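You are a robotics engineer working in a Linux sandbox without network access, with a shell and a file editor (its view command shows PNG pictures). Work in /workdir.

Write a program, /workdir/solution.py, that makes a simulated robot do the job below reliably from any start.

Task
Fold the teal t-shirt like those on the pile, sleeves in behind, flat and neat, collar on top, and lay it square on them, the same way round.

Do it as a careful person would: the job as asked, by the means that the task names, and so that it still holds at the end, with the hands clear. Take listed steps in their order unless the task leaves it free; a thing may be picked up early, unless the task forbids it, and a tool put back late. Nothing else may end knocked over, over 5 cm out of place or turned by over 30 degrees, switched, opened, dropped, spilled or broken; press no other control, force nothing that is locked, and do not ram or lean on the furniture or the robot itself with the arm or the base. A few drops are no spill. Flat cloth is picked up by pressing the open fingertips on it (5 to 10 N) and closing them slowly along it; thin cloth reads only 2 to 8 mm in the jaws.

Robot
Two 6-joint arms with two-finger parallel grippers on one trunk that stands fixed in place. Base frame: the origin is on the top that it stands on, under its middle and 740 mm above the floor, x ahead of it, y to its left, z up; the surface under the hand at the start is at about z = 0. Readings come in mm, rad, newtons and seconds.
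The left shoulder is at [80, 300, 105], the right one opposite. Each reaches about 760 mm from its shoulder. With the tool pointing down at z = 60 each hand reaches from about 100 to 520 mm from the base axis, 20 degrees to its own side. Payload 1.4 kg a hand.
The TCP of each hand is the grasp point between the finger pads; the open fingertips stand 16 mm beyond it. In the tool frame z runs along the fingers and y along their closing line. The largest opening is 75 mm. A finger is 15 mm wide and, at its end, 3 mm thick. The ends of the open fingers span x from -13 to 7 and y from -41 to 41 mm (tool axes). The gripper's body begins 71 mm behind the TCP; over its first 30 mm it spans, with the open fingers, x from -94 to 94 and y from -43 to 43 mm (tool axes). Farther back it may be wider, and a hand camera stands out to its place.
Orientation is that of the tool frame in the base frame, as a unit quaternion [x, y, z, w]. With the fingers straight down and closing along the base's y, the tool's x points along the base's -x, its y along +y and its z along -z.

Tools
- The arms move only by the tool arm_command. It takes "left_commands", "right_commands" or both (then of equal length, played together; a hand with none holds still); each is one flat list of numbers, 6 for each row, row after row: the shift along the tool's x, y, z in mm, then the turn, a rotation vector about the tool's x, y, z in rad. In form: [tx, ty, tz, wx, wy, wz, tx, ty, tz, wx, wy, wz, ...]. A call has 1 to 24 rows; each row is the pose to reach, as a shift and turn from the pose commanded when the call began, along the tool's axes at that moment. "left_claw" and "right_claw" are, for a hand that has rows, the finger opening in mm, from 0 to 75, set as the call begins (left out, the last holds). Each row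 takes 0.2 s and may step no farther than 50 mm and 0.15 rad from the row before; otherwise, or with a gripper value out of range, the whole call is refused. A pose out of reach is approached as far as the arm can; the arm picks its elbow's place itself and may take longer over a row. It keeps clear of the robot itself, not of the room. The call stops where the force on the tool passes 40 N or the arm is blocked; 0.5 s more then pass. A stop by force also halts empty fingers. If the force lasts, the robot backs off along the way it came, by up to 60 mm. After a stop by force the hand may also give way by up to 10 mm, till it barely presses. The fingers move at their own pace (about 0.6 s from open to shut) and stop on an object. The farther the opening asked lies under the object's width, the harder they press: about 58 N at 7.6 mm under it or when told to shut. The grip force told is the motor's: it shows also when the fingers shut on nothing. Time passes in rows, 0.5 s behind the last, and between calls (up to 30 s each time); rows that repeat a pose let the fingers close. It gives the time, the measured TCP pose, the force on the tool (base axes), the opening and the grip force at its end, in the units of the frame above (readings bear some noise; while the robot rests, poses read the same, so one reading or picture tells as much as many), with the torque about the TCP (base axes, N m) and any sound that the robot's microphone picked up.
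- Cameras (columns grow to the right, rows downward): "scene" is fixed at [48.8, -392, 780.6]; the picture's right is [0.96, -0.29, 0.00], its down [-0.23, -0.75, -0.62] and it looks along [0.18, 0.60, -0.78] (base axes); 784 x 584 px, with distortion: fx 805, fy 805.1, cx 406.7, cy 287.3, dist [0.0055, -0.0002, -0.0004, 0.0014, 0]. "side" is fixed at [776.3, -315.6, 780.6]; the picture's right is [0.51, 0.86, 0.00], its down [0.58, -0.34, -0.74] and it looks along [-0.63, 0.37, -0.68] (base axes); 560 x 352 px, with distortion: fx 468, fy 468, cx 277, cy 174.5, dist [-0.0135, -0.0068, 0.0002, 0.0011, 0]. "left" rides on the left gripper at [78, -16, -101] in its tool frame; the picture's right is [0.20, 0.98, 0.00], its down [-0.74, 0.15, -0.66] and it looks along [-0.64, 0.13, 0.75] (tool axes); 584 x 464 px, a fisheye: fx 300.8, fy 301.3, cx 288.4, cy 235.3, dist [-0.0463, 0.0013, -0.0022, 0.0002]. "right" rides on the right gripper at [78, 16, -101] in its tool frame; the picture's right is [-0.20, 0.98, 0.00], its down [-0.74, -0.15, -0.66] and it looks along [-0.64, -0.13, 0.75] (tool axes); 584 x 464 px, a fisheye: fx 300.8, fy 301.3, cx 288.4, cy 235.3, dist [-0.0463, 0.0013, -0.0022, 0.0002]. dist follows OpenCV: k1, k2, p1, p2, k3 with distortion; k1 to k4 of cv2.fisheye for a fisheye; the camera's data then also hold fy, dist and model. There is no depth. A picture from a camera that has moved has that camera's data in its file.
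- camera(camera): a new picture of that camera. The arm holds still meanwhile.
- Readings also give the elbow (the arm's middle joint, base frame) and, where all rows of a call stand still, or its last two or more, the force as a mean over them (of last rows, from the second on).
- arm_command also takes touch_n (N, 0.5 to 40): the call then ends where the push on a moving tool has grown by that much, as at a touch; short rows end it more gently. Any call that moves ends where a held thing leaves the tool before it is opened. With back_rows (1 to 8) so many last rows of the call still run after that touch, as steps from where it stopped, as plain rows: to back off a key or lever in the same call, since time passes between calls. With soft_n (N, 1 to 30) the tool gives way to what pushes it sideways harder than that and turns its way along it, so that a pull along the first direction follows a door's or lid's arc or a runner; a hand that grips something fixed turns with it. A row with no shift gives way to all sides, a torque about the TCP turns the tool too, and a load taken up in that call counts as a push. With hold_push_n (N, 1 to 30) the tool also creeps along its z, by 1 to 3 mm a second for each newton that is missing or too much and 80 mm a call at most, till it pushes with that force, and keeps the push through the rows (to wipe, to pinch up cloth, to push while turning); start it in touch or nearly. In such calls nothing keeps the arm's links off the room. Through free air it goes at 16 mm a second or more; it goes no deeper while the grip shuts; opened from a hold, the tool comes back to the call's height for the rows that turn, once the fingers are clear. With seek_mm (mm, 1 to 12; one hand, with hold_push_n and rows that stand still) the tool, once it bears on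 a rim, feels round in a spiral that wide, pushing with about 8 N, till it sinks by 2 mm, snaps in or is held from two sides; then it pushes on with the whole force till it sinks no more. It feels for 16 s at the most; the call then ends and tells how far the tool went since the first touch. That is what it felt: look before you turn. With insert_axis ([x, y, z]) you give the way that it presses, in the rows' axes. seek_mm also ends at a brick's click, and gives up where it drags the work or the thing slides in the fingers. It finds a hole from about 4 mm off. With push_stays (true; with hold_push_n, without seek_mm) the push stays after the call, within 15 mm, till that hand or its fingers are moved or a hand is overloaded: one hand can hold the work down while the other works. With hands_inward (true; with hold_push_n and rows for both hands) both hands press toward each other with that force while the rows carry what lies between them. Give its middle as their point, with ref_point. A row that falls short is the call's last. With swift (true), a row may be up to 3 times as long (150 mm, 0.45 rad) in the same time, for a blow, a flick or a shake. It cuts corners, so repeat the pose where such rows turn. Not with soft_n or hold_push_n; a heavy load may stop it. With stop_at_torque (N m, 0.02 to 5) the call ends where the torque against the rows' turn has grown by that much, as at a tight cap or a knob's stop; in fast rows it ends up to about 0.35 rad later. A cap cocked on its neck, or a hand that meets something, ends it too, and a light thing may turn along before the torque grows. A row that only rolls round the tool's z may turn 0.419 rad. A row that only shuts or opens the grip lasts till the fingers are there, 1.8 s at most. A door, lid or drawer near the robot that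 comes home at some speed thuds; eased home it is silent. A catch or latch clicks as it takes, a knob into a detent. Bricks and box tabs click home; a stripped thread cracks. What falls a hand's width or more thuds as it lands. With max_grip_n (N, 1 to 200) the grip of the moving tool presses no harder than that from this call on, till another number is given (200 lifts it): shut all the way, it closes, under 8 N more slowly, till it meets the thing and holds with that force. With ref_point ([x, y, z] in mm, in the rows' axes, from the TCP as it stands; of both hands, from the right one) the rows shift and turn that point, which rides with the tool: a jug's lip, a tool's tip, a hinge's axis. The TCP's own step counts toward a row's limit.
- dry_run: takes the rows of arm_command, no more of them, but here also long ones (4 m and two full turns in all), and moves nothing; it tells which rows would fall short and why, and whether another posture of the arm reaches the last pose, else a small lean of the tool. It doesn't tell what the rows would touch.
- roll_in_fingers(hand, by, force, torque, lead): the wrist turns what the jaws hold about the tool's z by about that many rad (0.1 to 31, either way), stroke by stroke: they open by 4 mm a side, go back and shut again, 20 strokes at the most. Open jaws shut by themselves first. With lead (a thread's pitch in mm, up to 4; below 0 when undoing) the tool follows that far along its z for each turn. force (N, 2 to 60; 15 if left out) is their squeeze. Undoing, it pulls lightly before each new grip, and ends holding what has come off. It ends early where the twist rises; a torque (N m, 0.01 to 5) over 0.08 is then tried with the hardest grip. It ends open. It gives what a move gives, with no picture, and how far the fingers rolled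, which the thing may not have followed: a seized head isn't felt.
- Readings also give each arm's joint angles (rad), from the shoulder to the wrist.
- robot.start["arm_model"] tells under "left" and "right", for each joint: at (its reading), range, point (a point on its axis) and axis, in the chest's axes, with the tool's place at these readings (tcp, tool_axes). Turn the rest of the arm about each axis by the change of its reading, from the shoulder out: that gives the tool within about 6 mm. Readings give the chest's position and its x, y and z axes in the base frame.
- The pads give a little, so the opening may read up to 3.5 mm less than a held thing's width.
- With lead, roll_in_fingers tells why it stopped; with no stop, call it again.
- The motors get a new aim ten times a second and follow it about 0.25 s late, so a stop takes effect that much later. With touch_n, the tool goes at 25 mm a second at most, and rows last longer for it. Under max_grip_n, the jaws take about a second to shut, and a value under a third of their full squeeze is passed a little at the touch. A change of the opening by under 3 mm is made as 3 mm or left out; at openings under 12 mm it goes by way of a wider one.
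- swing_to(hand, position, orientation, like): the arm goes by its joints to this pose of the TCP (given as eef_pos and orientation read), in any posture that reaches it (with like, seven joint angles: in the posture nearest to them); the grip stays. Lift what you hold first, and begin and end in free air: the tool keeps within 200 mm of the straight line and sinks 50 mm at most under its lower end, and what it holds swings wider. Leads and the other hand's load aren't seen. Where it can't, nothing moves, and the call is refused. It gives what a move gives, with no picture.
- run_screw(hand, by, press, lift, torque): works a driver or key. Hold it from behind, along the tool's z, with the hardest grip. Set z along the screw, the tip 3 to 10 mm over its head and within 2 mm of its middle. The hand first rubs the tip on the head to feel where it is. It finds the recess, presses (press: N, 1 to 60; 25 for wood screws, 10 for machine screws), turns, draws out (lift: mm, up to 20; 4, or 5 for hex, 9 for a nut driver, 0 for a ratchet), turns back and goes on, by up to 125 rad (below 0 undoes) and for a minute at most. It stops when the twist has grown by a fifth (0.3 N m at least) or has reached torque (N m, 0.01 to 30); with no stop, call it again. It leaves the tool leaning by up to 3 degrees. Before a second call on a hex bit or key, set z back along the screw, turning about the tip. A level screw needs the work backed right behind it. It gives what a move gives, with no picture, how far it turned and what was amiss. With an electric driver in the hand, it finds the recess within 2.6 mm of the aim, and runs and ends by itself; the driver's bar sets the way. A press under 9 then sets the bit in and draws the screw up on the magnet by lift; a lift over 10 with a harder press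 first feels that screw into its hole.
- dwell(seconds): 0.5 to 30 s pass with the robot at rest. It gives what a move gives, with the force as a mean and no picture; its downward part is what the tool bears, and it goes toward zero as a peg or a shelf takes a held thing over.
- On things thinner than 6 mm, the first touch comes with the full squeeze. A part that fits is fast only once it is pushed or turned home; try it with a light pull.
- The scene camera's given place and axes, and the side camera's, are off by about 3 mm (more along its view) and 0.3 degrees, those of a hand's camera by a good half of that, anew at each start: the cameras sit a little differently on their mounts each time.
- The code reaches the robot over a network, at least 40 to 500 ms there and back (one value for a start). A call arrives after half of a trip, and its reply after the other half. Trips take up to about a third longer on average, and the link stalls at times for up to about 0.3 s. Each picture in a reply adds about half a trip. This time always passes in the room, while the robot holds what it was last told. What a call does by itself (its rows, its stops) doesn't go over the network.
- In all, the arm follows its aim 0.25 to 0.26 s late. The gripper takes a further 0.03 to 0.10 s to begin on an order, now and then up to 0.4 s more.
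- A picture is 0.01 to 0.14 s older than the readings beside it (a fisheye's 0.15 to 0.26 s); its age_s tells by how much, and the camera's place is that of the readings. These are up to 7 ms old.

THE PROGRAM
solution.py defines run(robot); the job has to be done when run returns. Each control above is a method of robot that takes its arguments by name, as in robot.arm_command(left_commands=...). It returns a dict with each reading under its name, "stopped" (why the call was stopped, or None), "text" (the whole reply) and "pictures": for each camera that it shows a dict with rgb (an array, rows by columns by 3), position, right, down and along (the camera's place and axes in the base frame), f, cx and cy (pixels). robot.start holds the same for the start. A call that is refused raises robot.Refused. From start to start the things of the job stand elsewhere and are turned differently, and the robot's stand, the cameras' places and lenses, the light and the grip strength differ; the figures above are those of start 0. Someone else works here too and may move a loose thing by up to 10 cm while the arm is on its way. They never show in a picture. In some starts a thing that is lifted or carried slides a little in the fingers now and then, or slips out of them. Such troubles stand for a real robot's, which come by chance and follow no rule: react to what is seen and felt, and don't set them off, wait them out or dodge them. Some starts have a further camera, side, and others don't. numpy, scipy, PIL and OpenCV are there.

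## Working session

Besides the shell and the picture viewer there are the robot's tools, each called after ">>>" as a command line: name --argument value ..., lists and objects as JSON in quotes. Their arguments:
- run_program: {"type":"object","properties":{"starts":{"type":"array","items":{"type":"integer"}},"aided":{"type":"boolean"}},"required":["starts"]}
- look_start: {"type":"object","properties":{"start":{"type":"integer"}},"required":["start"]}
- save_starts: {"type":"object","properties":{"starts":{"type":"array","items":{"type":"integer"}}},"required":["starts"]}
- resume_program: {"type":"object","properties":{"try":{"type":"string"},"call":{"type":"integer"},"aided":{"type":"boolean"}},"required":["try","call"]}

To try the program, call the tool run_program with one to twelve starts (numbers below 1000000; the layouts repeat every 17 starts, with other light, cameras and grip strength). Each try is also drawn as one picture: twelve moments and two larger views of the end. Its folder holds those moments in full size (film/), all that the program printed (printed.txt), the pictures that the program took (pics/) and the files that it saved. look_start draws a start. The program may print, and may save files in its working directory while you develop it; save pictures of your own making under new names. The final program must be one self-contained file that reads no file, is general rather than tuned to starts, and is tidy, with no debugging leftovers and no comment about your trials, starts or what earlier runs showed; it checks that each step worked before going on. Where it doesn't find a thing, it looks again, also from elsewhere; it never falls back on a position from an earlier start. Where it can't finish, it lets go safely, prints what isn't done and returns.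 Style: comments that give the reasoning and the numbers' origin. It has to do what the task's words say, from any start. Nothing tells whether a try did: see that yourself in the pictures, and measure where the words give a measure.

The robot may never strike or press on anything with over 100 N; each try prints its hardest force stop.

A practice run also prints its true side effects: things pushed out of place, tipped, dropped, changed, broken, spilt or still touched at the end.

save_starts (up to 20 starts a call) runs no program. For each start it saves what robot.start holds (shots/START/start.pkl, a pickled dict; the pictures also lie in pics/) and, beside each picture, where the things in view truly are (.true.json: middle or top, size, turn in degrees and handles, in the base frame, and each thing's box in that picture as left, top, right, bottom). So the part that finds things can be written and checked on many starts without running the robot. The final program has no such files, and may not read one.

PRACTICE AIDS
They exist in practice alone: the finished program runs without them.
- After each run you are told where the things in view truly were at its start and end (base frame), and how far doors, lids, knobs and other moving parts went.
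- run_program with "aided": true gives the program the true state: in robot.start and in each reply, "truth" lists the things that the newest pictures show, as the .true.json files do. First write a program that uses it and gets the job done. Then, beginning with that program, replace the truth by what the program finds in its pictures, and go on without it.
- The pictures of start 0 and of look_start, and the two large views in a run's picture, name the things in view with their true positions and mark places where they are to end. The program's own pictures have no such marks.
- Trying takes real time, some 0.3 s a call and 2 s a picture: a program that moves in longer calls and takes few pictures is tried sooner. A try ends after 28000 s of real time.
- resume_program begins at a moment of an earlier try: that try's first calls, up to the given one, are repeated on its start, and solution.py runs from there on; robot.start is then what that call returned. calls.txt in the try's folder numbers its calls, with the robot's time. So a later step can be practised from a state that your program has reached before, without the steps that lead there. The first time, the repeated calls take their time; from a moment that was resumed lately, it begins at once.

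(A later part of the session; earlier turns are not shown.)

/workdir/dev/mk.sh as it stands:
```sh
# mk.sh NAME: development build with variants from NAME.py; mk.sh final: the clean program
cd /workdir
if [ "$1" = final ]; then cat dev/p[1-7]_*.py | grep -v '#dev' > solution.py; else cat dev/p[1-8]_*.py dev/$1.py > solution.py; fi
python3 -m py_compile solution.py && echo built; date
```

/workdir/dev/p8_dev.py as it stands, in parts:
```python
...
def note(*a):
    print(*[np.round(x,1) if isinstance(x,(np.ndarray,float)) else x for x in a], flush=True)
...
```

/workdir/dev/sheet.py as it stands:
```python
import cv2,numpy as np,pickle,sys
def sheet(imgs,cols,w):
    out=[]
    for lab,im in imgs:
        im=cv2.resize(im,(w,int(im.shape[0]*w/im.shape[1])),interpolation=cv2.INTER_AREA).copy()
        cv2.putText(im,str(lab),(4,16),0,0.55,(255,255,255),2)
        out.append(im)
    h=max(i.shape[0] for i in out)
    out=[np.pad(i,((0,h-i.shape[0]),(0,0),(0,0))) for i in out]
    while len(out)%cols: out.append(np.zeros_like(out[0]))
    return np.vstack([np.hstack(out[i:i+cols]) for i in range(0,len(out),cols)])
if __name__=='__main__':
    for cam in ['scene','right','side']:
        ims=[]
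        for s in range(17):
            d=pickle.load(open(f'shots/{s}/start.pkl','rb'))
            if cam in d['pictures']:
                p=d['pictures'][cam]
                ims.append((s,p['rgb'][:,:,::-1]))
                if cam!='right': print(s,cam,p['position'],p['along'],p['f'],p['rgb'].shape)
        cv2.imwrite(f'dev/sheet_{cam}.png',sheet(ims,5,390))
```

>>> run_program --starts '[23970,23987,24004,24021,23982,23999,24016,24033,23983,24000,23972,23994]' --aided true

```text
start 23970: the program ran to its end; ended at 125 s after 82 calls; force stops 0; side effects: none; picture: runs/060_start23970/film.png
truly, at the start (base frame, mm): teal t-shirt middle [302.0, -14.0, 2.0], its own corners (two of the hem, then the upper outer ends) [[25.0, -83.0, 2.0], [279.0, -299.0, 2.0], [568.0, -90.0, 3.0], [183.0, 236.0, 3.0]], the middle of its top edge [433.0, 140.0, 2.0], 100% lying open; folded yellow t-shirt middle [498.0, -328.0, 31.0], turned -35.0 degrees; folded red t-shirt middle [507.0, -318.0, 10.0], turned -37.0 degrees; starch tin middle [177.0, 559.0, 159.0], turned -45.0 degrees
truly, at the end (base frame, mm): teal t-shirt middle [494.0, -335.0, 58.0], its own corners (two of the hem, then the upper outer ends) [[526.0, -276.0, 47.0], [527.0, -264.0, 49.0], [500.0, -259.0, 58.0], [568.0, -309.0, 64.0]], the middle of its top edge [565.0, -255.0, 51.0], 25% lying open; starch tin middle [177.0, 559.0, 159.0], turned -45.0 degrees; folded yellow t-shirt middle [498.0, -328.0, 31.0], turned -35.0 degrees; folded red t-shirt middle [507.0, -318.0, 10.0], turned -37.0 degrees; soap tin middle [85.0, 651.0, 139.0], turned -45.0 degrees

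start 23987: the program ran to its end; ended at 126 s after 66 calls; force stops 0; side effects: none; picture: runs/060_start23987/film.png
truly, at the start (base frame, mm): teal t-shirt middle [302.0, -14.0, 2.0], its own corners (two of the hem, then the upper outer ends) [[25.0, -83.0, 2.0], [279.0, -299.0, 2.0], [568.0, -90.0, 3.0], [183.0, 236.0, 3.0]], the middle of its top edge [433.0, 140.0, 2.0], 100% lying open; folded yellow t-shirt middle [498.0, -328.0, 31.0], turned -35.0 degrees; folded red t-shirt middle [507.0, -318.0, 10.0], turned -37.0 degrees; starch tin middle [177.0, 559.0, 159.0], turned -45.0 degrees
truly, at the end (base frame, mm): teal t-shirt middle [498.0, -343.0, 56.0], its own corners (two of the hem, then the upper outer ends) [[522.0, -283.0, 52.0], [529.0, -281.0, 47.0], [489.0, -259.0, 57.0], [578.0, -312.0, 62.0]], the middle of its top edge [568.0, -249.0, 43.0], 27% lying open; starch tin middle [177.0, 559.0, 159.0], turned -45.0 degrees; folded yellow t-shirt middle [498.0, -328.0, 31.0], turned -35.0 degrees; folded red t-shirt middle [507.0, -318.0, 10.0], turned -37.0 degrees; soap tin middle [85.0, 651.0, 139.0], turned -45.0 degrees

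start 24004: the program ran to its end; ended at 123 s after 66 calls; force stops 0; side effects: none; picture: runs/060_start24004/film.png
truly, at the start (base frame, mm): teal t-shirt middle [302.0, -14.0, 2.0], its own corners (two of the hem, then the upper outer ends) [[25.0, -83.0, 2.0], [279.0, -299.0, 2.0], [568.0, -90.0, 3.0], [183.0, 236.0, 3.0]], the middle of its top edge [433.0, 140.0, 2.0], 100% lying open; folded yellow t-shirt middle [498.0, -328.0, 31.0], turned -35.0 degrees; folded red t-shirt middle [507.0, -318.0, 10.0], turned -37.0 degrees; starch tin middle [177.0, 559.0, 159.0], turned -45.0 degrees
truly, at the end (base frame, mm): teal t-shirt middle [497.0, -335.0, 56.0], its own corners (two of the hem, then the upper outer ends) [[513.0, -266.0, 56.0], [536.0, -267.0, 46.0], [499.0, -250.0, 60.0], [577.0, -317.0, 68.0]], the middle of its top edge [548.0, -242.0, 45.0], 25% lying open; starch tin middle [177.0, 559.0, 159.0], turned -45.0 degrees; folded yellow t-shirt middle [498.0, -328.0, 31.0], turned -35.0 degrees; folded red t-shirt middle [507.0, -318.0, 10.0], turned -37.0 degrees; soap tin middle [85.0, 651.0, 139.0], turned -45.0 degrees

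start 24021: the program ran to its end; ended at 132 s after 66 calls; force stops 0; side effects: none; picture: runs/060_start24021/film.png
truly, at the start (base frame, mm): teal t-shirt middle [302.0, -14.0, 2.0], its own corners (two of the hem, then the upper outer ends) [[25.0, -83.0, 2.0], [279.0, -299.0, 2.0], [568.0, -90.0, 3.0], [183.0, 236.0, 3.0]], the middle of its top edge [433.0, 140.0, 2.0], 100% lying open; folded yellow t-shirt middle [498.0, -328.0, 31.0], turned -35.0 degrees; folded red t-shirt middle [507.0, -318.0, 10.0], turned -37.0 degrees; starch tin middle [177.0, 559.0, 159.0], turned -45.0 degrees
truly, at the end (base frame, mm): teal t-shirt middle [501.0, -333.0, 59.0], its own corners (two of the hem, then the upper outer ends) [[525.0, -295.0, 56.0], [531.0, -288.0, 55.0], [485.0, -245.0, 56.0], [582.0, -304.0, 67.0]], the middle of its top edge [561.0, -238.0, 51.0], 25% lying open; starch tin middle [177.0, 559.0, 159.0], turned -45.0 degrees; folded yellow t-shirt middle [498.0, -328.0, 31.0], turned -35.0 degrees; folded red t-shirt middle [507.0, -318.0, 10.0], turned -37.0 degrees; soap tin middle [85.0, 651.0, 139.0], turned -45.0 degrees

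start 23982: the program ran to its end; ended at 124 s after 65 calls; force stops 0; side effects: none; picture: runs/060_start23982/film.png
truly, at the start (base frame, mm): teal t-shirt middle [280.0, -7.0, 2.0], its own corners (two of the hem, then the upper outer ends) [[13.0, -108.0, 2.0], [290.0, -292.0, 2.0], [553.0, -51.0, 3.0], [133.0, 228.0, 3.0]], the middle of its top edge [392.0, 162.0, 2.0], 100% lying open; folded yellow t-shirt middle [421.0, -280.0, 31.0], turned -24.0 degrees; folded red t-shirt middle [431.0, -273.0, 10.0], turned -27.0 degrees; starch tin middle [177.0, 559.0, 159.0], turned -45.0 degrees
truly, at the end (base frame, mm): teal t-shirt middle [418.0, -289.0, 57.0], its own corners (two of the hem, then the upper outer ends) [[442.0, -235.0, 50.0], [437.0, -223.0, 53.0], [387.0, -195.0, 46.0], [486.0, -244.0, 60.0]], the middle of its top edge [473.0, -181.0, 42.0], 27% lying open; folded yellow t-shirt middle [421.0, -280.0, 31.0], turned -24.0 degrees; starch tin middle [177.0, 559.0, 159.0], turned -45.0 degrees; folded red t-shirt middle [431.0, -273.0, 10.0], turned -27.0 degrees; soap tin middle [85.0, 651.0, 139.0], turned -45.0 degrees

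start 23999: the program ran to its end; ended at 125 s after 73 calls; force stops 0; side effects: none; picture: runs/060_start23999/film.png
truly, at the start (base frame, mm): teal t-shirt middle [280.0, -7.0, 2.0], its own corners (two of the hem, then the upper outer ends) [[13.0, -108.0, 2.0], [290.0, -292.0, 2.0], [553.0, -51.0, 3.0], [133.0, 228.0, 3.0]], the middle of its top edge [392.0, 162.0, 2.0], 100% lying open; folded yellow t-shirt middle [421.0, -280.0, 31.0], turned -24.0 degrees; folded red t-shirt middle [431.0, -273.0, 10.0], turned -27.0 degrees
truly, at the end (base frame, mm): teal t-shirt middle [422.0, -293.0, 56.0], its own corners (two of the hem, then the upper outer ends) [[453.0, -247.0, 53.0], [442.0, -234.0, 54.0], [379.0, -209.0, 49.0], [505.0, -255.0, 56.0]], the middle of its top edge [477.0, -178.0, 62.0], 26% lying open; folded yellow t-shirt middle [421.0, -280.0, 31.0], turned -24.0 degrees; folded red t-shirt middle [431.0, -273.0, 10.0], turned -27.0 degrees

start 24016: the program ran to its end; ended at 125 s after 65 calls; force stops 0; side effects: none; picture: runs/060_start24016/film.png
truly, at the start (base frame, mm): teal t-shirt middle [280.0, -7.0, 2.0], its own corners (two of the hem, then the upper outer ends) [[13.0, -108.0, 2.0], [290.0, -292.0, 2.0], [553.0, -51.0, 3.0], [133.0, 228.0, 3.0]], the middle of its top edge [392.0, 162.0, 2.0], 100% lying open; folded yellow t-shirt middle [421.0, -280.0, 31.0], turned -24.0 degrees; folded red t-shirt middle [431.0, -273.0, 10.0], turned -27.0 degrees
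truly, at the end (base frame, mm): teal t-shirt middle [420.0, -288.0, 57.0], its own corners (two of the hem, then the upper outer ends) [[448.0, -229.0, 52.0], [442.0, -225.0, 58.0], [389.0, -196.0, 53.0], [495.0, -257.0, 64.0]], the middle of its top edge [467.0, -183.0, 52.0], 25% lying open; folded yellow t-shirt middle [421.0, -280.0, 31.0], turned -24.0 degrees; folded red t-shirt middle [431.0, -273.0, 10.0], turned -27.0 degrees; soap tin middle [85.0, 651.0, 139.0], turned -45.0 degrees

start 24033: the program ran to its end; ended at 113 s after 65 calls; force stops 0; side effects: none; picture: runs/060_start24033/film.png
truly, at the start (base frame, mm): teal t-shirt middle [280.0, -7.0, 2.0], its own corners (two of the hem, then the upper outer ends) [[13.0, -108.0, 2.0], [290.0, -292.0, 2.0], [553.0, -51.0, 3.0], [133.0, 228.0, 3.0]], the middle of its top edge [392.0, 162.0, 2.0], 100% lying open; folded yellow t-shirt middle [421.0, -280.0, 31.0], turned -24.0 degrees; folded red t-shirt middle [431.0, -273.0, 10.0], turned -27.0 degrees; starch tin middle [177.0, 559.0, 159.0], turned -45.0 degrees
truly, at the end (base frame, mm): teal t-shirt middle [425.0, -292.0, 60.0], its own corners (two of the hem, then the upper outer ends) [[428.0, -240.0, 53.0], [430.0, -230.0, 56.0], [411.0, -231.0, 47.0], [497.0, -250.0, 58.0]], the middle of its top edge [484.0, -180.0, 59.0], 25% lying open; folded yellow t-shirt middle [421.0, -280.0, 31.0], turned -24.0 degrees; folded red t-shirt middle [431.0, -273.0, 10.0], turned -27.0 degrees; starch tin middle [177.0, 559.0, 159.0], turned -45.0 degrees; soap tin middle [85.0, 651.0, 139.0], turned -45.0 degrees

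start 23983: the program ran to its end; ended at 106 s after 65 calls; force stops 0; side effects: none; picture: runs/060_start23983/film.png
truly, at the start (base frame, mm): teal t-shirt middle [337.0, 104.0, 2.0], its own corners (two of the hem, then the upper outer ends) [[53.0, 81.0, 2.0], [269.0, -172.0, 2.0], [588.0, -14.0, 3.0], [261.0, 370.0, 3.0]], the middle of its top edge [491.0, 236.0, 2.0], 100% lying open; folded yellow t-shirt middle [475.0, -335.0, 31.0], turned -13.0 degrees; folded red t-shirt middle [487.0, -330.0, 10.0], turned -16.0 degrees; starch tin middle [177.0, 559.0, 159.0], turned -45.0 degrees
truly, at the end (base frame, mm): teal t-shirt middle [474.0, -345.0, 61.0], its own corners (two of the hem, then the upper outer ends) [[488.0, -295.0, 54.0], [467.0, -283.0, 55.0], [446.0, -279.0, 57.0], [538.0, -291.0, 59.0]], the middle of its top edge [493.0, -234.0, 43.0], 26% lying open; starch tin middle [177.0, 559.0, 159.0], turned -45.0 degrees; folded yellow t-shirt middle [475.0, -335.0, 31.0], turned -13.0 degrees; folded red t-shirt middle [487.0, -330.0, 10.0], turned -16.0 degrees

start 24000: the program ran to its end; ended at 123 s after 73 calls; force stops 0; side effects: none; picture: runs/060_start24000/film.png
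truly, at the start (base frame, mm): teal t-shirt middle [337.0, 104.0, 2.0], its own corners (two of the hem, then the upper outer ends) [[53.0, 81.0, 2.0], [269.0, -172.0, 2.0], [588.0, -14.0, 3.0], [261.0, 370.0, 3.0]], the middle of its top edge [491.0, 236.0, 2.0], 100% lying open; folded yellow t-shirt middle [475.0, -335.0, 31.0], turned -13.0 degrees; folded red t-shirt middle [487.0, -330.0, 10.0], turned -16.0 degrees
truly, at the end (base frame, mm): teal t-shirt middle [483.0, -341.0, 56.0], its own corners (two of the hem, then the upper outer ends) [[491.0, -284.0, 46.0], [495.0, -281.0, 51.0], [442.0, -257.0, 46.0], [550.0, -283.0, 59.0]], the middle of its top edge [523.0, -229.0, 42.0], 26% lying open; folded yellow t-shirt middle [475.0, -335.0, 31.0], turned -13.0 degrees; folded red t-shirt middle [487.0, -330.0, 10.0], turned -16.0 degrees

start 23972: the program ran to its end; ended at 111 s after 66 calls; force stops 0; side effects: none; picture: runs/060_start23972/film.png
truly, at the start (base frame, mm): teal t-shirt middle [361.0, 81.0, 2.0], its own corners (two of the hem, then the upper outer ends) [[126.0, 242.0, 2.0], [133.0, -91.0, 2.0], [481.0, -168.0, 3.0], [470.0, 336.0, 3.0]], the middle of its top edge [564.0, 86.0, 2.0], 100% lying open; folded yellow t-shirt middle [316.0, -400.0, 31.0], turned -62.0 degrees; folded red t-shirt middle [328.0, -405.0, 10.0], turned -64.0 degrees; button tin middle [670.0, -460.0, 146.0], turned -90.0 degrees; starch tin middle [670.0, 520.0, 159.0], turned -90.0 degrees; soap tin middle [670.0, 650.0, 139.0], turned -90.0 degrees
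truly, at the end (base frame, mm): teal t-shirt middle [312.0, -404.0, 58.0], its own corners (two of the hem, then the upper outer ends) [[351.0, -383.0, 55.0], [365.0, -390.0, 48.0], [338.0, -331.0, 44.0], [394.0, -408.0, 48.0]], the middle of its top edge [425.0, -354.0, 40.0], 27% lying open; folded yellow t-shirt middle [316.0, -400.0, 31.0], turned -62.0 degrees; folded red t-shirt middle [328.0, -405.0, 10.0], turned -64.0 degrees; button tin middle [670.0, -460.0, 146.0], turned -90.0 degrees; starch tin middle [670.0, 520.0, 159.0], turned -90.0 degrees

start 23994: the program ran to its end; ended at 116 s after 74 calls; force stops 0; side effects: none; picture: runs/060_start23994/film.png
truly, at the start (base frame, mm): teal t-shirt middle [353.0, 84.0, 2.0], its own corners (two of the hem, then the upper outer ends) [[89.0, -23.0, 2.0], [364.0, -193.0, 7.0], [628.0, 45.0, 3.0], [202.0, 316.0, 2.0]], the middle of its top edge [462.0, 255.0, 2.0], 100% lying open; folded yellow t-shirt middle [423.0, -302.0, 31.0], turned -16.0 degrees; folded red t-shirt middle [435.0, -297.0, 10.0], turned -18.0 degrees; starch tin middle [177.0, 559.0, 159.0], turned -45.0 degrees
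truly, at the end (base frame, mm): teal t-shirt middle [421.0, -307.0, 59.0], its own corners (two of the hem, then the upper outer ends) [[430.0, -221.0, 47.0], [424.0, -241.0, 55.0], [390.0, -237.0, 64.0], [432.0, -254.0, 58.0]], the middle of its top edge [453.0, -210.0, 43.0], 25% lying open; folded yellow t-shirt middle [423.0, -302.0, 31.0], turned -16.0 degrees; folded red t-shirt middle [435.0, -297.0, 10.0], turned -18.0 degrees; starch tin middle [177.0, 559.0, 159.0], turned -45.0 degrees; soap tin middle [85.0, 651.0, 139.0], turned -45.0 degrees
```

```bash
cd /workdir/dev; python3 pk.py 060 | paste - - | cut -c1-230 | sed 's/strip //; s/[\x27,]//g' | sort -k3,3n -k2,2; cat > t53.py <<'E'
# first and last look at the packets, grouped by variant
import sys,glob,cv2,re,os,numpy as np
from sheet import sheet
R=[]
for r in sys.argv[1].split(','):
  for d in sorted(glob.glob('/workdir/runs/%s_start*'%r)):
    n=int(d.split('start')[-1]); v=[l.split(None,1)[1].strip() for l in open(d+'/log.txt') if l.startswith('variant')][0]
    R.append((v,n%17,n,cv2.imread(d+'/end%s.png'%os.environ.get('K','0'))[15:-15,25:-25]))
R.sort(key=lambda x:x[:3])
cv2.imwrite('v.png',sheet([('%s L%d %d'%x[:3],x[3]) for x in R],int(os.environ.get('COLS',6)),int(os.environ.get('W',240))))
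E
python3 t53.py 060
```

```text
23987 L0 -5 [-71 -88 70 88]	     [86 -94 | 67 -91 top 78 neck -10 seam -7.0]
24021 L0 -5 [-65 -88 65 88]	     [89 -79 | 65 -92 top 88 neck 1 seam -2.0]
23999 L12 -5 [-67 -79 67 87]	     [72 -92 | 65 -84 top 85 neck -16 seam -15.0]  L19 [78 -88 | 67 -83 top 82 neck -9 seam -9.0]
24033 L12 -5 [-73 -85 72 87]	     [81 -84 | 60 -93 top 85 neck -17 seam -7.0]
24000 L13 -5 [-63 -86 65 83]	     [76 -102 | 69 -76 top 83 neck -34 seam -37.0]  L29 [76 -101 | 70 -76 top 80 neck -23 seam -11.0]
23994 L7 -5 [71 82 -69 -87]	     [86 -87 | 75 -84 top 84 neck -12 seam -14.0]  L18 [92 -84 | 79 -88 top 81 neck -5 seam -1.0]
23970 L0 5 [-66 -88 66 92]	     [85 -92 | 74 -84 top 81 neck -27 seam -23.0]  L27 [91 -88 | 77 -82 top 81 neck -15 seam -17.0]  L21 [92 -89 | 76 -81 top 82 neck -13 seam -8.0]
24004 L0 5 [-63 -92 64 88]	     [102 -91 | 71 -83 top 78 neck 6 seam 0.0]
23982 L12 5 [-64 -86 65 83]	     [90 -86 | 73 -73 top 82 neck -5 seam 8.0]
24016 L12 5 [-62 -90 64 86]	     [87 -84 | 78 -80 top 88 neck -1 seam 5.0]
23983 L13 5 [-64 -90 67 86]	     [97 -80 | 70 -85 top 85 neck 10 seam 3.0]
23972 L2 5 [-71 -84 67 87]	     [88 -86 | 72 -81 top 79 neck -10 seam 3.0]
```

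View /workdir/dev/v.png

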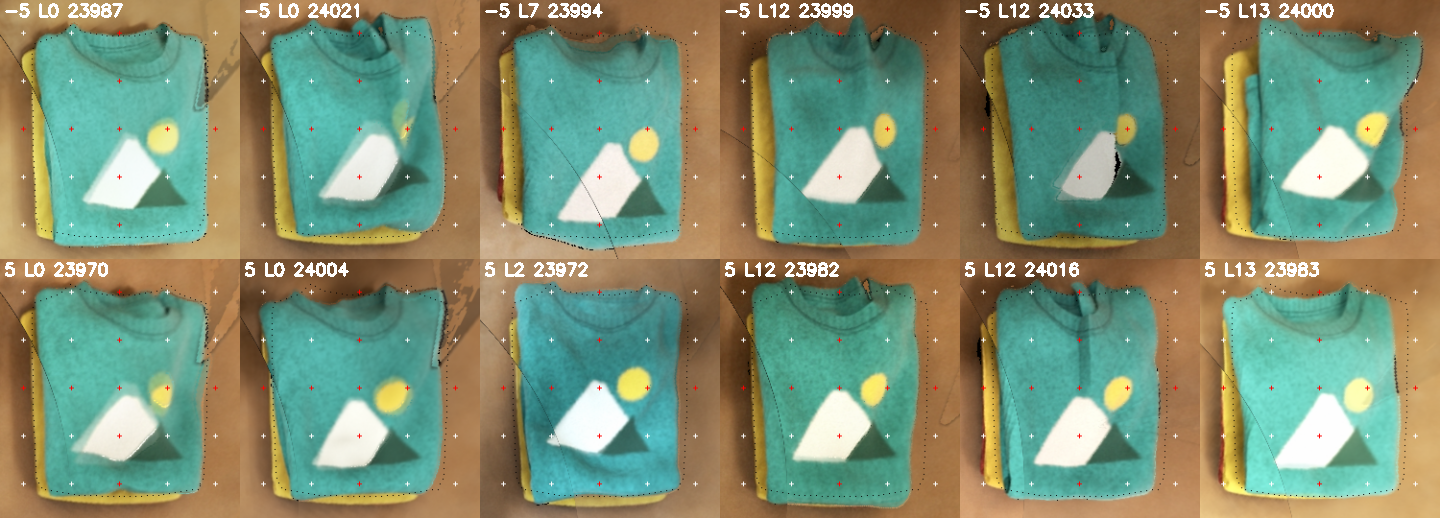

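```bash
cd /workdir/dev; cat > e38.py <<'E'
ASIDE=0
def vary(n):
    globals()['ASIDE']=[11,7][n//17%2]
    note('variant',ASIDE)
E
sh mk.sh e38; python3 -c "
b=23800+340; print([b+l+17*k for l,k in [(0,0),(0,1),(0,2),(0,3),(12,0),(12,1),(12,2),(12,3),(13,0),(13,1),(7,0),(5,1)]], b%17, b//17%2)"
```

```text
built
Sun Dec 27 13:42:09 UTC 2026
[24140, 24157, 24174, 24191, 24152, 24169, 24186, 24203, 24153, 24170, 24147, 24162] 0 0
```

>>> run_program --starts '[24140,24157,24174,24191,24152,24169,24186,24203,24153,24170,24147,24162]' --aided true

```text
start 24140: the program ran to its end; ended at 126 s after 66 calls; force stops 0; side effects: none; picture: runs/061_start24140/film.png
truly, at the start (base frame, mm): teal t-shirt middle [302.0, -14.0, 2.0], its own corners (two of the hem, then the upper outer ends) [[25.0, -83.0, 2.0], [279.0, -299.0, 2.0], [568.0, -90.0, 3.0], [183.0, 236.0, 3.0]], the middle of its top edge [433.0, 140.0, 2.0], 100% lying open; folded yellow t-shirt middle [498.0, -328.0, 31.0], turned -35.0 degrees; folded red t-shirt middle [507.0, -318.0, 10.0], turned -37.0 degrees; starch tin middle [177.0, 559.0, 159.0], turned -45.0 degrees
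truly, at the end (base frame, mm): teal t-shirt middle [490.0, -335.0, 57.0], its own corners (two of the hem, then the upper outer ends) [[532.0, -268.0, 46.0], [533.0, -269.0, 58.0], [485.0, -262.0, 61.0], [565.0, -311.0, 64.0]], the middle of its top edge [553.0, -257.0, 43.0], 25% lying open; starch tin middle [177.0, 559.0, 159.0], turned -45.0 degrees; folded yellow t-shirt middle [498.0, -328.0, 31.0], turned -35.0 degrees; folded red t-shirt middle [507.0, -318.0, 10.0], turned -37.0 degrees; soap tin middle [85.0, 651.0, 139.0], turned -45.0 degrees

start 24157: the program ran to its end; ended at 140 s after 74 calls; force stops 0; side effects: none; picture: runs/061_start24157/film.png
truly, at the start (base frame, mm): teal t-shirt middle [302.0, -14.0, 2.0], its own corners (two of the hem, then the upper outer ends) [[25.0, -83.0, 2.0], [279.0, -299.0, 2.0], [568.0, -90.0, 3.0], [183.0, 236.0, 3.0]], the middle of its top edge [433.0, 140.0, 2.0], 100% lying open; folded yellow t-shirt middle [498.0, -328.0, 31.0], turned -35.0 degrees; folded red t-shirt middle [507.0, -318.0, 10.0], turned -37.0 degrees; starch tin middle [177.0, 559.0, 159.0], turned -45.0 degrees
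truly, at the end (base frame, mm): teal t-shirt middle [493.0, -331.0, 57.0], its own corners (two of the hem, then the upper outer ends) [[532.0, -273.0, 51.0], [516.0, -263.0, 62.0], [483.0, -246.0, 58.0], [566.0, -294.0, 61.0]], the middle of its top edge [565.0, -245.0, 58.0], 26% lying open; starch tin middle [177.0, 559.0, 159.0], turned -45.0 degrees; folded yellow t-shirt middle [498.0, -328.0, 31.0], turned -35.0 degrees; folded red t-shirt middle [507.0, -318.0, 10.0], turned -37.0 degrees; soap tin middle [85.0, 651.0, 139.0], turned -45.0 degrees

start 24174: the program ran to its end; ended at 140 s after 66 calls; force stops 0; side effects: none; picture: runs/061_start24174/film.png
truly, at the start (base frame, mm): teal t-shirt middle [302.0, -14.0, 2.0], its own corners (two of the hem, then the upper outer ends) [[25.0, -83.0, 2.0], [279.0, -299.0, 2.0], [568.0, -90.0, 3.0], [183.0, 236.0, 3.0]], the middle of its top edge [433.0, 140.0, 2.0], 100% lying open; folded yellow t-shirt middle [498.0, -328.0, 31.0], turned -35.0 degrees; folded red t-shirt middle [507.0, -318.0, 10.0], turned -37.0 degrees; starch tin middle [177.0, 559.0, 159.0], turned -45.0 degrees
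truly, at the end (base frame, mm): teal t-shirt middle [496.0, -332.0, 58.0], its own corners (two of the hem, then the upper outer ends) [[534.0, -268.0, 47.0], [525.0, -263.0, 54.0], [547.0, -290.0, 67.0], [535.0, -295.0, 68.0]], the middle of its top edge [563.0, -238.0, 59.0], 25% lying open; starch tin middle [177.0, 559.0, 159.0], turned -45.0 degrees; folded yellow t-shirt middle [498.0, -328.0, 31.0], turned -35.0 degrees; folded red t-shirt middle [507.0, -318.0, 10.0], turned -37.0 degrees; soap tin middle [85.0, 651.0, 139.0], turned -45.0 degrees

start 24191: the program ran to its end; ended at 142 s after 74 calls; force stops 0; side effects: none; picture: runs/061_start24191/film.png
truly, at the start (base frame, mm): teal t-shirt middle [302.0, -14.0, 2.0], its own corners (two of the hem, then the upper outer ends) [[25.0, -83.0, 2.0], [279.0, -299.0, 2.0], [568.0, -90.0, 3.0], [183.0, 236.0, 3.0]], the middle of its top edge [433.0, 140.0, 2.0], 100% lying open; folded yellow t-shirt middle [498.0, -328.0, 31.0], turned -35.0 degrees; folded red t-shirt middle [507.0, -318.0, 10.0], turned -37.0 degrees
truly, at the end (base frame, mm): teal t-shirt middle [490.0, -337.0, 58.0], its own corners (two of the hem, then the upper outer ends) [[525.0, -281.0, 50.0], [525.0, -263.0, 69.0], [498.0, -268.0, 64.0], [561.0, -315.0, 59.0]], the middle of its top edge [544.0, -262.0, 45.0], 25% lying open; folded yellow t-shirt middle [498.0, -328.0, 31.0], turned -35.0 degrees; folded red t-shirt middle [507.0, -318.0, 10.0], turned -37.0 degrees

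start 24152: the program ran to its end; ended at 148 s after 81 calls; force stops 0; side effects: none; picture: runs/061_start24152/film.png
truly, at the start (base frame, mm): teal t-shirt middle [280.0, -7.0, 2.0], its own corners (two of the hem, then the upper outer ends) [[13.0, -108.0, 2.0], [290.0, -292.0, 2.0], [553.0, -51.0, 3.0], [133.0, 228.0, 3.0]], the middle of its top edge [392.0, 162.0, 2.0], 100% lying open; folded yellow t-shirt middle [421.0, -280.0, 31.0], turned -24.0 degrees; folded red t-shirt middle [431.0, -273.0, 10.0], turned -27.0 degrees; starch tin middle [177.0, 559.0, 159.0], turned -45.0 degrees
truly, at the end (base frame, mm): teal t-shirt middle [412.0, -285.0, 56.0], its own corners (two of the hem, then the upper outer ends) [[439.0, -222.0, 50.0], [433.0, -211.0, 52.0], [382.0, -194.0, 52.0], [492.0, -252.0, 69.0]], the middle of its top edge [472.0, -187.0, 43.0], 26% lying open; folded yellow t-shirt middle [420.0, -280.0, 31.0], turned -24.0 degrees; folded red t-shirt middle [431.0, -273.0, 10.0], turned -27.0 degrees; starch tin middle [177.0, 559.0, 159.0], turned -45.0 degrees; soap tin middle [85.0, 651.0, 139.0], turned -45.0 degrees

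start 24169: the program ran to its end; ended at 103 s after 73 calls; force stops 0; side effects: none; picture: runs/061_start24169/film.png
truly, at the start (base frame, mm): teal t-shirt middle [280.0, -7.0, 2.0], its own corners (two of the hem, then the upper outer ends) [[13.0, -108.0, 2.0], [290.0, -292.0, 2.0], [553.0, -51.0, 3.0], [133.0, 228.0, 3.0]], the middle of its top edge [392.0, 162.0, 2.0], 100% lying open; folded yellow t-shirt middle [421.0, -280.0, 31.0], turned -24.0 degrees; folded red t-shirt middle [431.0, -273.0, 10.0], turned -27.0 degrees; starch tin middle [177.0, 559.0, 159.0], turned -45.0 degrees
truly, at the end (base frame, mm): teal t-shirt middle [419.0, -286.0, 58.0], its own corners (two of the hem, then the upper outer ends) [[448.0, -232.0, 53.0], [438.0, -223.0, 58.0], [386.0, -206.0, 48.0], [488.0, -246.0, 62.0]], the middle of its top edge [477.0, -180.0, 51.0], 26% lying open; folded yellow t-shirt middle [421.0, -280.0, 31.0], turned -24.0 degrees; folded red t-shirt middle [431.0, -273.0, 10.0], turned -27.0 degrees; starch tin middle [177.0, 559.0, 159.0], turned -45.0 degrees; soap tin middle [85.0, 651.0, 139.0], turned -45.0 degrees

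start 24186: the program ran to its end; ended at 100 s after 65 calls; force stops 0; side effects: none; picture: runs/061_start24186/film.png
truly, at the start (base frame, mm): teal t-shirt middle [280.0, -7.0, 2.0], its own corners (two of the hem, then the upper outer ends) [[13.0, -108.0, 2.0], [290.0, -292.0, 2.0], [553.0, -51.0, 3.0], [133.0, 228.0, 3.0]], the middle of its top edge [392.0, 162.0, 2.0], 100% lying open; folded yellow t-shirt middle [421.0, -280.0, 31.0], turned -24.0 degrees; folded red t-shirt middle [431.0, -273.0, 10.0], turned -27.0 degrees; starch tin middle [177.0, 559.0, 159.0], turned -45.0 degrees
truly, at the end (base frame, mm): teal t-shirt middle [414.0, -287.0, 58.0], its own corners (two of the hem, then the upper outer ends) [[442.0, -246.0, 51.0], [433.0, -228.0, 51.0], [383.0, -197.0, 51.0], [496.0, -255.0, 60.0]], the middle of its top edge [474.0, -183.0, 43.0], 26% lying open; folded yellow t-shirt middle [421.0, -280.0, 31.0], turned -24.0 degrees; folded red t-shirt middle [431.0, -273.0, 10.0], turned -27.0 degrees; starch tin middle [177.0, 559.0, 159.0], turned -45.0 degrees; soap tin middle [85.0, 651.0, 139.0], turned -45.0 degrees

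start 24203: the program ran to its end; ended at 98 s after 65 calls; force stops 0; side effects: none; picture: runs/061_start24203/film.png
truly, at the start (base frame, mm): teal t-shirt middle [280.0, -7.0, 2.0], its own corners (two of the hem, then the upper outer ends) [[13.0, -108.0, 2.0], [290.0, -292.0, 2.0], [553.0, -51.0, 3.0], [133.0, 228.0, 3.0]], the middle of its top edge [392.0, 162.0, 2.0], 100% lying open; folded yellow t-shirt middle [421.0, -280.0, 31.0], turned -24.0 degrees; folded red t-shirt middle [431.0, -273.0, 10.0], turned -27.0 degrees; starch tin middle [177.0, 559.0, 159.0], turned -45.0 degrees
truly, at the end (base frame, mm): teal t-shirt middle [418.0, -288.0, 58.0], its own corners (two of the hem, then the upper outer ends) [[436.0, -234.0, 49.0], [439.0, -235.0, 48.0], [449.0, -225.0, 59.0], [480.0, -250.0, 54.0]], the middle of its top edge [470.0, -178.0, 42.0], 27% lying open; folded yellow t-shirt middle [421.0, -280.0, 31.0], turned -24.0 degrees; folded red t-shirt middle [431.0, -273.0, 10.0], turned -27.0 degrees; starch tin middle [177.0, 559.0, 159.0], turned -45.0 degrees; soap tin middle [85.0, 651.0, 139.0], turned -45.0 degrees

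start 24153: the program ran to its end; ended at 113 s after 65 calls; force stops 0; side effects: none; picture: runs/061_start24153/film.png
truly, at the start (base frame, mm): teal t-shirt middle [337.0, 104.0, 2.0], its own corners (two of the hem, then the upper outer ends) [[53.0, 81.0, 2.0], [269.0, -172.0, 2.0], [588.0, -14.0, 3.0], [261.0, 370.0, 3.0]], the middle of its top edge [491.0, 236.0, 2.0], 100% lying open; folded yellow t-shirt middle [475.0, -335.0, 31.0], turned -13.0 degrees; folded red t-shirt middle [487.0, -330.0, 10.0], turned -16.0 degrees; starch tin middle [177.0, 559.0, 159.0], turned -45.0 degrees
truly, at the end (base frame, mm): teal t-shirt middle [469.0, -341.0, 57.0], its own corners (two of the hem, then the upper outer ends) [[476.0, -275.0, 54.0], [490.0, -273.0, 51.0], [420.0, -260.0, 56.0], [534.0, -289.0, 62.0]], the middle of its top edge [506.0, -232.0, 43.0], 26% lying open; starch tin middle [177.0, 559.0, 159.0], turned -45.0 degrees; folded yellow t-shirt middle [475.0, -335.0, 31.0], turned -13.0 degrees; folded red t-shirt middle [487.0, -330.0, 10.0], turned -16.0 degrees; soap tin middle [85.0, 651.0, 139.0], turned -45.0 degrees

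start 24170: the program ran to its end; ended at 104 s after 65 calls; force stops 0; side effects: none; picture: runs/061_start24170/film.png
truly, at the start (base frame, mm): teal t-shirt middle [337.0, 104.0, 2.0], its own corners (two of the hem, then the upper outer ends) [[53.0, 81.0, 2.0], [269.0, -172.0, 2.0], [588.0, -14.0, 3.0], [261.0, 370.0, 3.0]], the middle of its top edge [491.0, 236.0, 2.0], 100% lying open; folded yellow t-shirt middle [475.0, -335.0, 31.0], turned -13.0 degrees; folded red t-shirt middle [487.0, -330.0, 10.0], turned -16.0 degrees; starch tin middle [177.0, 559.0, 159.0], turned -45.0 degrees
truly, at the end (base frame, mm): teal t-shirt middle [472.0, -341.0, 60.0], its own corners (two of the hem, then the upper outer ends) [[484.0, -286.0, 50.0], [486.0, -276.0, 50.0], [431.0, -259.0, 60.0], [549.0, -298.0, 60.0]], the middle of its top edge [503.0, -230.0, 50.0], 26% lying open; starch tin middle [177.0, 559.0, 159.0], turned -45.0 degrees; folded yellow t-shirt middle [475.0, -335.0, 31.0], turned -13.0 degrees; folded red t-shirt middle [487.0, -330.0, 10.0], turned -16.0 degrees; soap tin middle [85.0, 651.0, 139.0], turned -45.0 degrees

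start 24147: the program ran to its end; ended at 107 s after 66 calls; force stops 0; side effects: none; picture: runs/061_start24147/film.png
truly, at the start (base frame, mm): teal t-shirt middle [353.0, 84.0, 2.0], its own corners (two of the hem, then the upper outer ends) [[89.0, -23.0, 2.0], [364.0, -193.0, 7.0], [628.0, 45.0, 3.0], [202.0, 316.0, 2.0]], the middle of its top edge [462.0, 255.0, 2.0], 100% lying open; folded yellow t-shirt middle [423.0, -302.0, 31.0], turned -16.0 degrees; folded red t-shirt middle [435.0, -297.0, 10.0], turned -18.0 degrees; starch tin middle [177.0, 559.0, 159.0], turned -45.0 degrees
truly, at the end (base frame, mm): teal t-shirt middle [430.0, -313.0, 60.0], its own corners (two of the hem, then the upper outer ends) [[431.0, -221.0, 48.0], [428.0, -237.0, 47.0], [411.0, -245.0, 65.0], [498.0, -261.0, 54.0]], the middle of its top edge [448.0, -211.0, 43.0], 24% lying open; folded yellow t-shirt middle [423.0, -302.0, 31.0], turned -16.0 degrees; folded red t-shirt middle [435.0, -297.0, 10.0], turned -18.0 degrees; starch tin middle [177.0, 559.0, 159.0], turned -45.0 degrees; soap tin middle [85.0, 651.0, 139.0], turned -45.0 degrees

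start 24162: the program ran to its end; ended at 136 s after 74 calls; force stops 0; side effects: none; picture: runs/061_start24162/film.png
truly, at the start (base frame, mm): teal t-shirt middle [387.0, 105.0, 2.0], its own corners (two of the hem, then the upper outer ends) [[193.0, 314.0, 2.0], [127.0, -12.0, 2.0], [449.0, -165.0, 3.0], [550.0, 329.0, 3.0]], the middle of its top edge [586.0, 64.0, 2.0], 100% lying open; folded yellow t-shirt middle [295.0, -350.0, 31.0], turned -98.0 degrees; folded red t-shirt middle [304.0, -365.0, 10.0], turned -101.0 degrees; button tin middle [670.0, -460.0, 146.0], turned -90.0 degrees; starch tin middle [670.0, 520.0, 159.0], turned -90.0 degrees; soap tin middle [670.0, 650.0, 139.0], turned -90.0 degrees
truly, at the end (base frame, mm): teal t-shirt middle [300.0, -348.0, 59.0], its own corners (two of the hem, then the upper outer ends) [[354.0, -363.0, 46.0], [352.0, -352.0, 56.0], [372.0, -335.0, 51.0], [383.0, -343.0, 43.0]], the middle of its top edge [406.0, -412.0, 58.0], 26% lying open; folded yellow t-shirt middle [295.0, -350.0, 31.0], turned -98.0 degrees; folded red t-shirt middle [304.0, -365.0, 10.0], turned -101.0 degrees; button tin middle [670.0, -460.0, 146.0], turned -90.0 degrees; starch tin middle [670.0, 520.0, 159.0], turned -90.0 degrees
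```

```bash
cd /workdir/dev; python3 pk.py 061 | paste - - | cut -c1-230 | sed 's/strip //; s/[\x27,]//g' | sort -k3,3n -k2,2; grep -h "grip flip" ../runs/061*/log.txt | cut -c1-80 | tr -s ' ' | sort | uniq -c; python3 t53.py 061
```

```text
24157 L0 7 [-66 -92 66 89]	     [87 -86 | 79 -81 top 90 neck -20 seam -32.0]  L29 [95 -80 | 79 -82 top 89 neck -8 seam -9.0]
24191 L0 7 [-68 -96 68 91]	     [87 -92 | 80 -80 top 84 neck -4 seam -18.0]  L22 [95 -92 | 77 -80 top 82 neck 2 seam -1.0]
24169 L12 7 [-67 -87 69 89]	     [85 -98 | 75 -89 top 84 neck -19 seam -19.0]  L23 [93 -87 | 80 -90 top 82 neck -10 seam -6.0]
24203 L12 7 [-63 -92 62 88]	     [93 -94 | 76 -77 top 82 neck -1 seam 4.0]
24170 L13 7 [-66 -89 64 84]	     [88 -82 | 81 -65 top 82 neck 1 seam -5.0]
24162 L5 7 [-70 -89 70 91] Not done: the collar does not show in the middle	     [79 -87 | 84 -63 top 87 neck -49 seam None]  [81 -87 | 91 -63 top 87 neck -49 seam None]  [81 -83 | 89 -63 top 87 neck -49 seam None
24140 L0 11 [-65 -96 67 89]	     [94 -93 | 84 -73 top 79 neck -6 seam -11.0]
24174 L0 11 [-64 -88 64 86]	     [90 -84 | 81 -71 top 84 neck -1 seam -3.0]
24152 L12 11 [-61 -81 65 90]	     [87 -89 | 79 -66 top 81 neck -15 seam -14.0]  L18 [91 -85 | 79 -65 top 80 neck -11 seam -15.0]  L19 [93 -82 | 81 -64 top 80 neck -8 seam -18.0]
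24186 L12 11 [-64 -87 63 85]	     [88 -84 | 81 -67 top 79 neck -11 seam -3.0]
24153 L13 11 [-68 -85 71 86]	     [92 -89 | 89 -67 top 77 neck -7 seam -10.0]
24147 L7 11 [65 87 -63 -85]	     [92 -83 | 39 -101 top 85 neck 3 seam -5.0]
      1  grip flip -1 pitch 0 10 20 40 70 60 20/-5 40 40
      2  grip flip -1 pitch 12 10 20 40 70 60 30 40 40
      1  grip flip -1 pitch 6 0 10 30 50 40 20 40 40
      3  grip flip -1 pitch 6 0 10 30 60 50 30 40 40
      1  grip flip -1 pitch 6 0 10 30 60 60 30 40 40
      3  grip flip -1 pitch 6 0 20 30 50 40 20 40 40
      1  grip flip 1 pitch 6 0 30 50 30 30 20 20 0
```

View /workdir/dev/v.png

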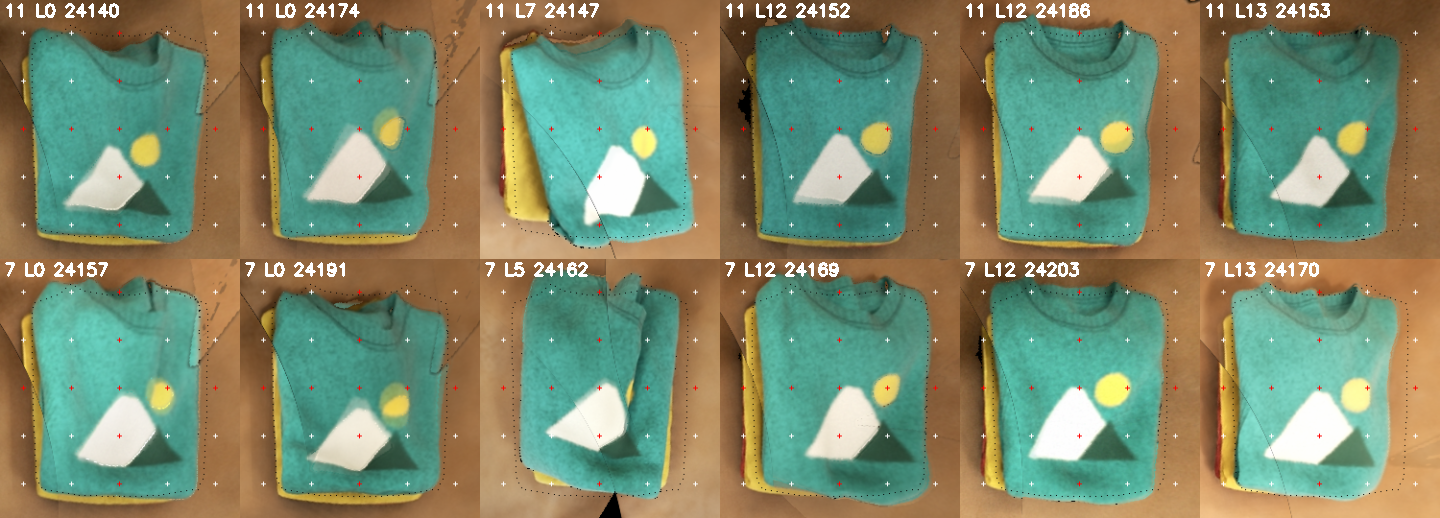

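```bash
cd /workdir/dev; cat > t54.py <<'E'
# skew and neck by the hand's way round
import sys,glob,re,numpy as np,cv2,collections
B=collections.defaultdict(list)
for d in sorted(glob.glob('/workdir/runs/0[56]*_start*')):
    n=int(d.split('start')[-1]); r=int(d.split('/')[-1][:3])
    if r<53: continue
    try: L=[re.sub(r'\s+',' ',l).strip() for l in open(d+'/log.txt')]
    except: continue
    num=lambda s:[float(x) for x in re.findall(r'-?\d+\.?\d*',s)]
    side=num([l for l in L if l.startswith('side')][0])[0]
    off=side*num(L[0])[0] if r in(60,61) else 0
    if r>61: off=num([l for l in L if l.startswith('aside')][0])[0]
    w=np.abs(num([l for l in L if re.match(r'survey \[-?1, -?1\]',l)][-1].split('[array')[1]))
    i=[i for i,l in enumerate(L) if l.startswith('carry')][-1]
    g=[l for l in L[i:] if l.startswith('grip')][0]; sh=num([l for l in L[i:] if l.startswith('shut')][0])
    P=[i for i,l in enumerate(L) if l.startswith('PACKET')]
    if not P: continue
    o=L[P[0]-1]; m=re.search(r'neck \[ ?-?\d+ (-?\d+)',o)
    if not m: continue
    nk=float(m.group(1)); top=float(re.search(r'top ([\d.]+)',o).group(1)); q=L[P[0]].split(); v=list(map(float,q[6:8]+q[9:11]))
    im=cv2.imread(d+'/end0.png').astype(float)[80:200,130:240]; sun=((im[...,2]>170)&(im[...,1]-im[...,0]>55)&(im[...,1]>.75*im[...,2])).sum()
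    x=(sum(v[:2])/2-sum(v[2:])/2,sum(v[2:])/2,nk-sum(v[:2])/2,abs(v[0]-v[1]),abs(v[2]-v[3]),top,sun,sh[3])
    B[(num(g)[0],off)].append(x)
    if off==0: B[(num(g)[0],100+n%17)].append(x+(num(g)[1],)); B[(num(g)[0],100+n%17)][-1]=x; B[(num(g)[0],100+n%17,'g')]=g[12:]
print('flip left n  skew near neckrel width nearw top sun gap')
for k in sorted(k for k in B if len(k)==2):
    A=np.array(B[k]); print('%2d %4s %2d'%(k[0],'L%d'%(k[1]-100) if k[1]>=100 else '%d'%k[1],len(A)),*['%4.0f±%-2.0f'%x for x in zip(A.mean(0),A.std(0))],B.get(k+('g',),''))
E
python3 t54.py
```

```text
flip left n  skew near neckrel width nearw top sun gap
-1  -11  5   -6±3     7±2    -9±4   178±5   152±5    80±2   712±129    7±1  
-1   -7  5   -1±2    -0±5    -7±8   178±6   157±6    84±3   706±192    7±1  
-1   -5  7    6±5    -4±2    -8±8   177±7   155±4    82±3   795±238    7±1  
-1    0 60    5±8    -5±6    -7±8   180±7   154±7    82±3   666±194    7±1  
-1    5  5    6±10  -11±4   -10±7   171±7   152±5    84±3   529±272    7±1  
-1   11  1   36±0   -31±0    -2±0   175±0   140±0    85±0   618±0     7±0  
-1   L0 20    7±6    -7±3    -8±9   181±6   157±7    82±3   529±164    7±1   pitch 6 0 10 30 60 50 30 40 40
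-1   L4  3   -3±12    1±4    -0±6   178±6   148±8    83±2   925±90    8±1   pitch 0 10 20 40 30 30 20 40 30
-1   L7  2   11±7    -6±4    -0±1   182±6   158±2    80±0   717±17    7±0   pitch 0 10 20 40 70 60 20/-5 40 40
-1   L8  3  -11±3    10±3    -4±6   171±6   149±1    82±3   874±32    8±1   pitch 0 10 20 40 40 30 20 30 20
-1  L11  1   -2±0    -2±0    -9±0   174±0   151±0    80±0   800±0     7±0   pitch 0 10 20 40 40 30 20 20 10
-1  L12 19    4±7    -7±4   -10±6   177±8   154±8    81±3   658±181    7±1   pitch 6 0 10 30 50 40 20 40 40
-1  L13  9   11±6    -5±3    -6±10  185±6   151±7    82±2   763±148    7±1   pitch 12 10 20 40 70 60 30 40 40
-1  L15  1    0±0     7±0    -8±0   182±0   158±0    81±0   849±0     8±0   pitch -12 0 10 30 50 40 20 0 -10
-1  L16  2    2±4    -5±2     0±11  190±8   152±4    81±1   770±60    7±0   pitch -6 0 10 30 40 30 20 40 30
 1   -7  1  -14±0    10±0   -45±0   166±0   147±0    87±0   196±0     9±0  
 1    0 12    3±8     2±5    -4±9   182±8   154±4    83±3   792±141    7±1  
 1   L1  3   16±4     0±3     5±11  187±7   151±3    82±3   762±71    7±1  pitch 6 0 20 50 40 30 20 40 40
 1   L5  2    1±4    -0±2    -3±3   170±2   150±2    83±1   859±106    8±0  pitch 0 10 30 60 30 30 20 20 0
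 1  L10  4   -4±3     7±4    -9±5   183±6   154±2    82±3   901±128    7±1  pitch 0 10 30 50 30 30 20 20 10
 1  L14  3    3±4    -2±2    -7±5   182±8   157±3    84±3   634±23    8±1  pitch 0 10 30 60 30 30 20 20 10
```

```bash
cd /workdir/dev; cat > t55.py <<'E'
# packets sorted by what they lost in width against the strip
import sys,glob,re,numpy as np,cv2
from sheet import sheet
R=[]
for d in sorted(glob.glob('/workdir/runs/0[56]*_start*')):
    n=int(d.split('start')[-1]); r=int(d.split('/')[-1][:3])
    if r<53: continue
    try: L=[re.sub(r'\s+',' ',l).strip() for l in open(d+'/log.txt')]
    except: continue
    num=lambda s:[float(x) for x in re.findall(r'-?\d+\.?\d*',s)]
    w=np.abs(num([l for l in L if re.match(r'survey \[-?1, -?1\]',l)][-1].split('[array')[1]))
    P=[i for i,l in enumerate(L) if l.startswith('PACKET')]
    if not P: continue
    q=L[P[0]].split(); v=list(map(float,q[6:8]+q[9:11])); W=abs(v[0]-v[1])
    R.append((W-w[1]-w[3],W,n,cv2.imread(d+'/end0.png')[25:-25,35:-35]))
R.sort(key=lambda x:x[0]); print(len(R),np.percentile([x[0] for x in R],[10,25,50,75,90]))
cv2.imwrite('v.png',sheet([('%.0f w%.0f L%d'%(x[0],x[1],x[2]%17),x[3]) for x in R[:48]],12,150))
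E
python3 t55.py
```

```text
96 [-7.  -2.   3.5  8.  12. ]
```

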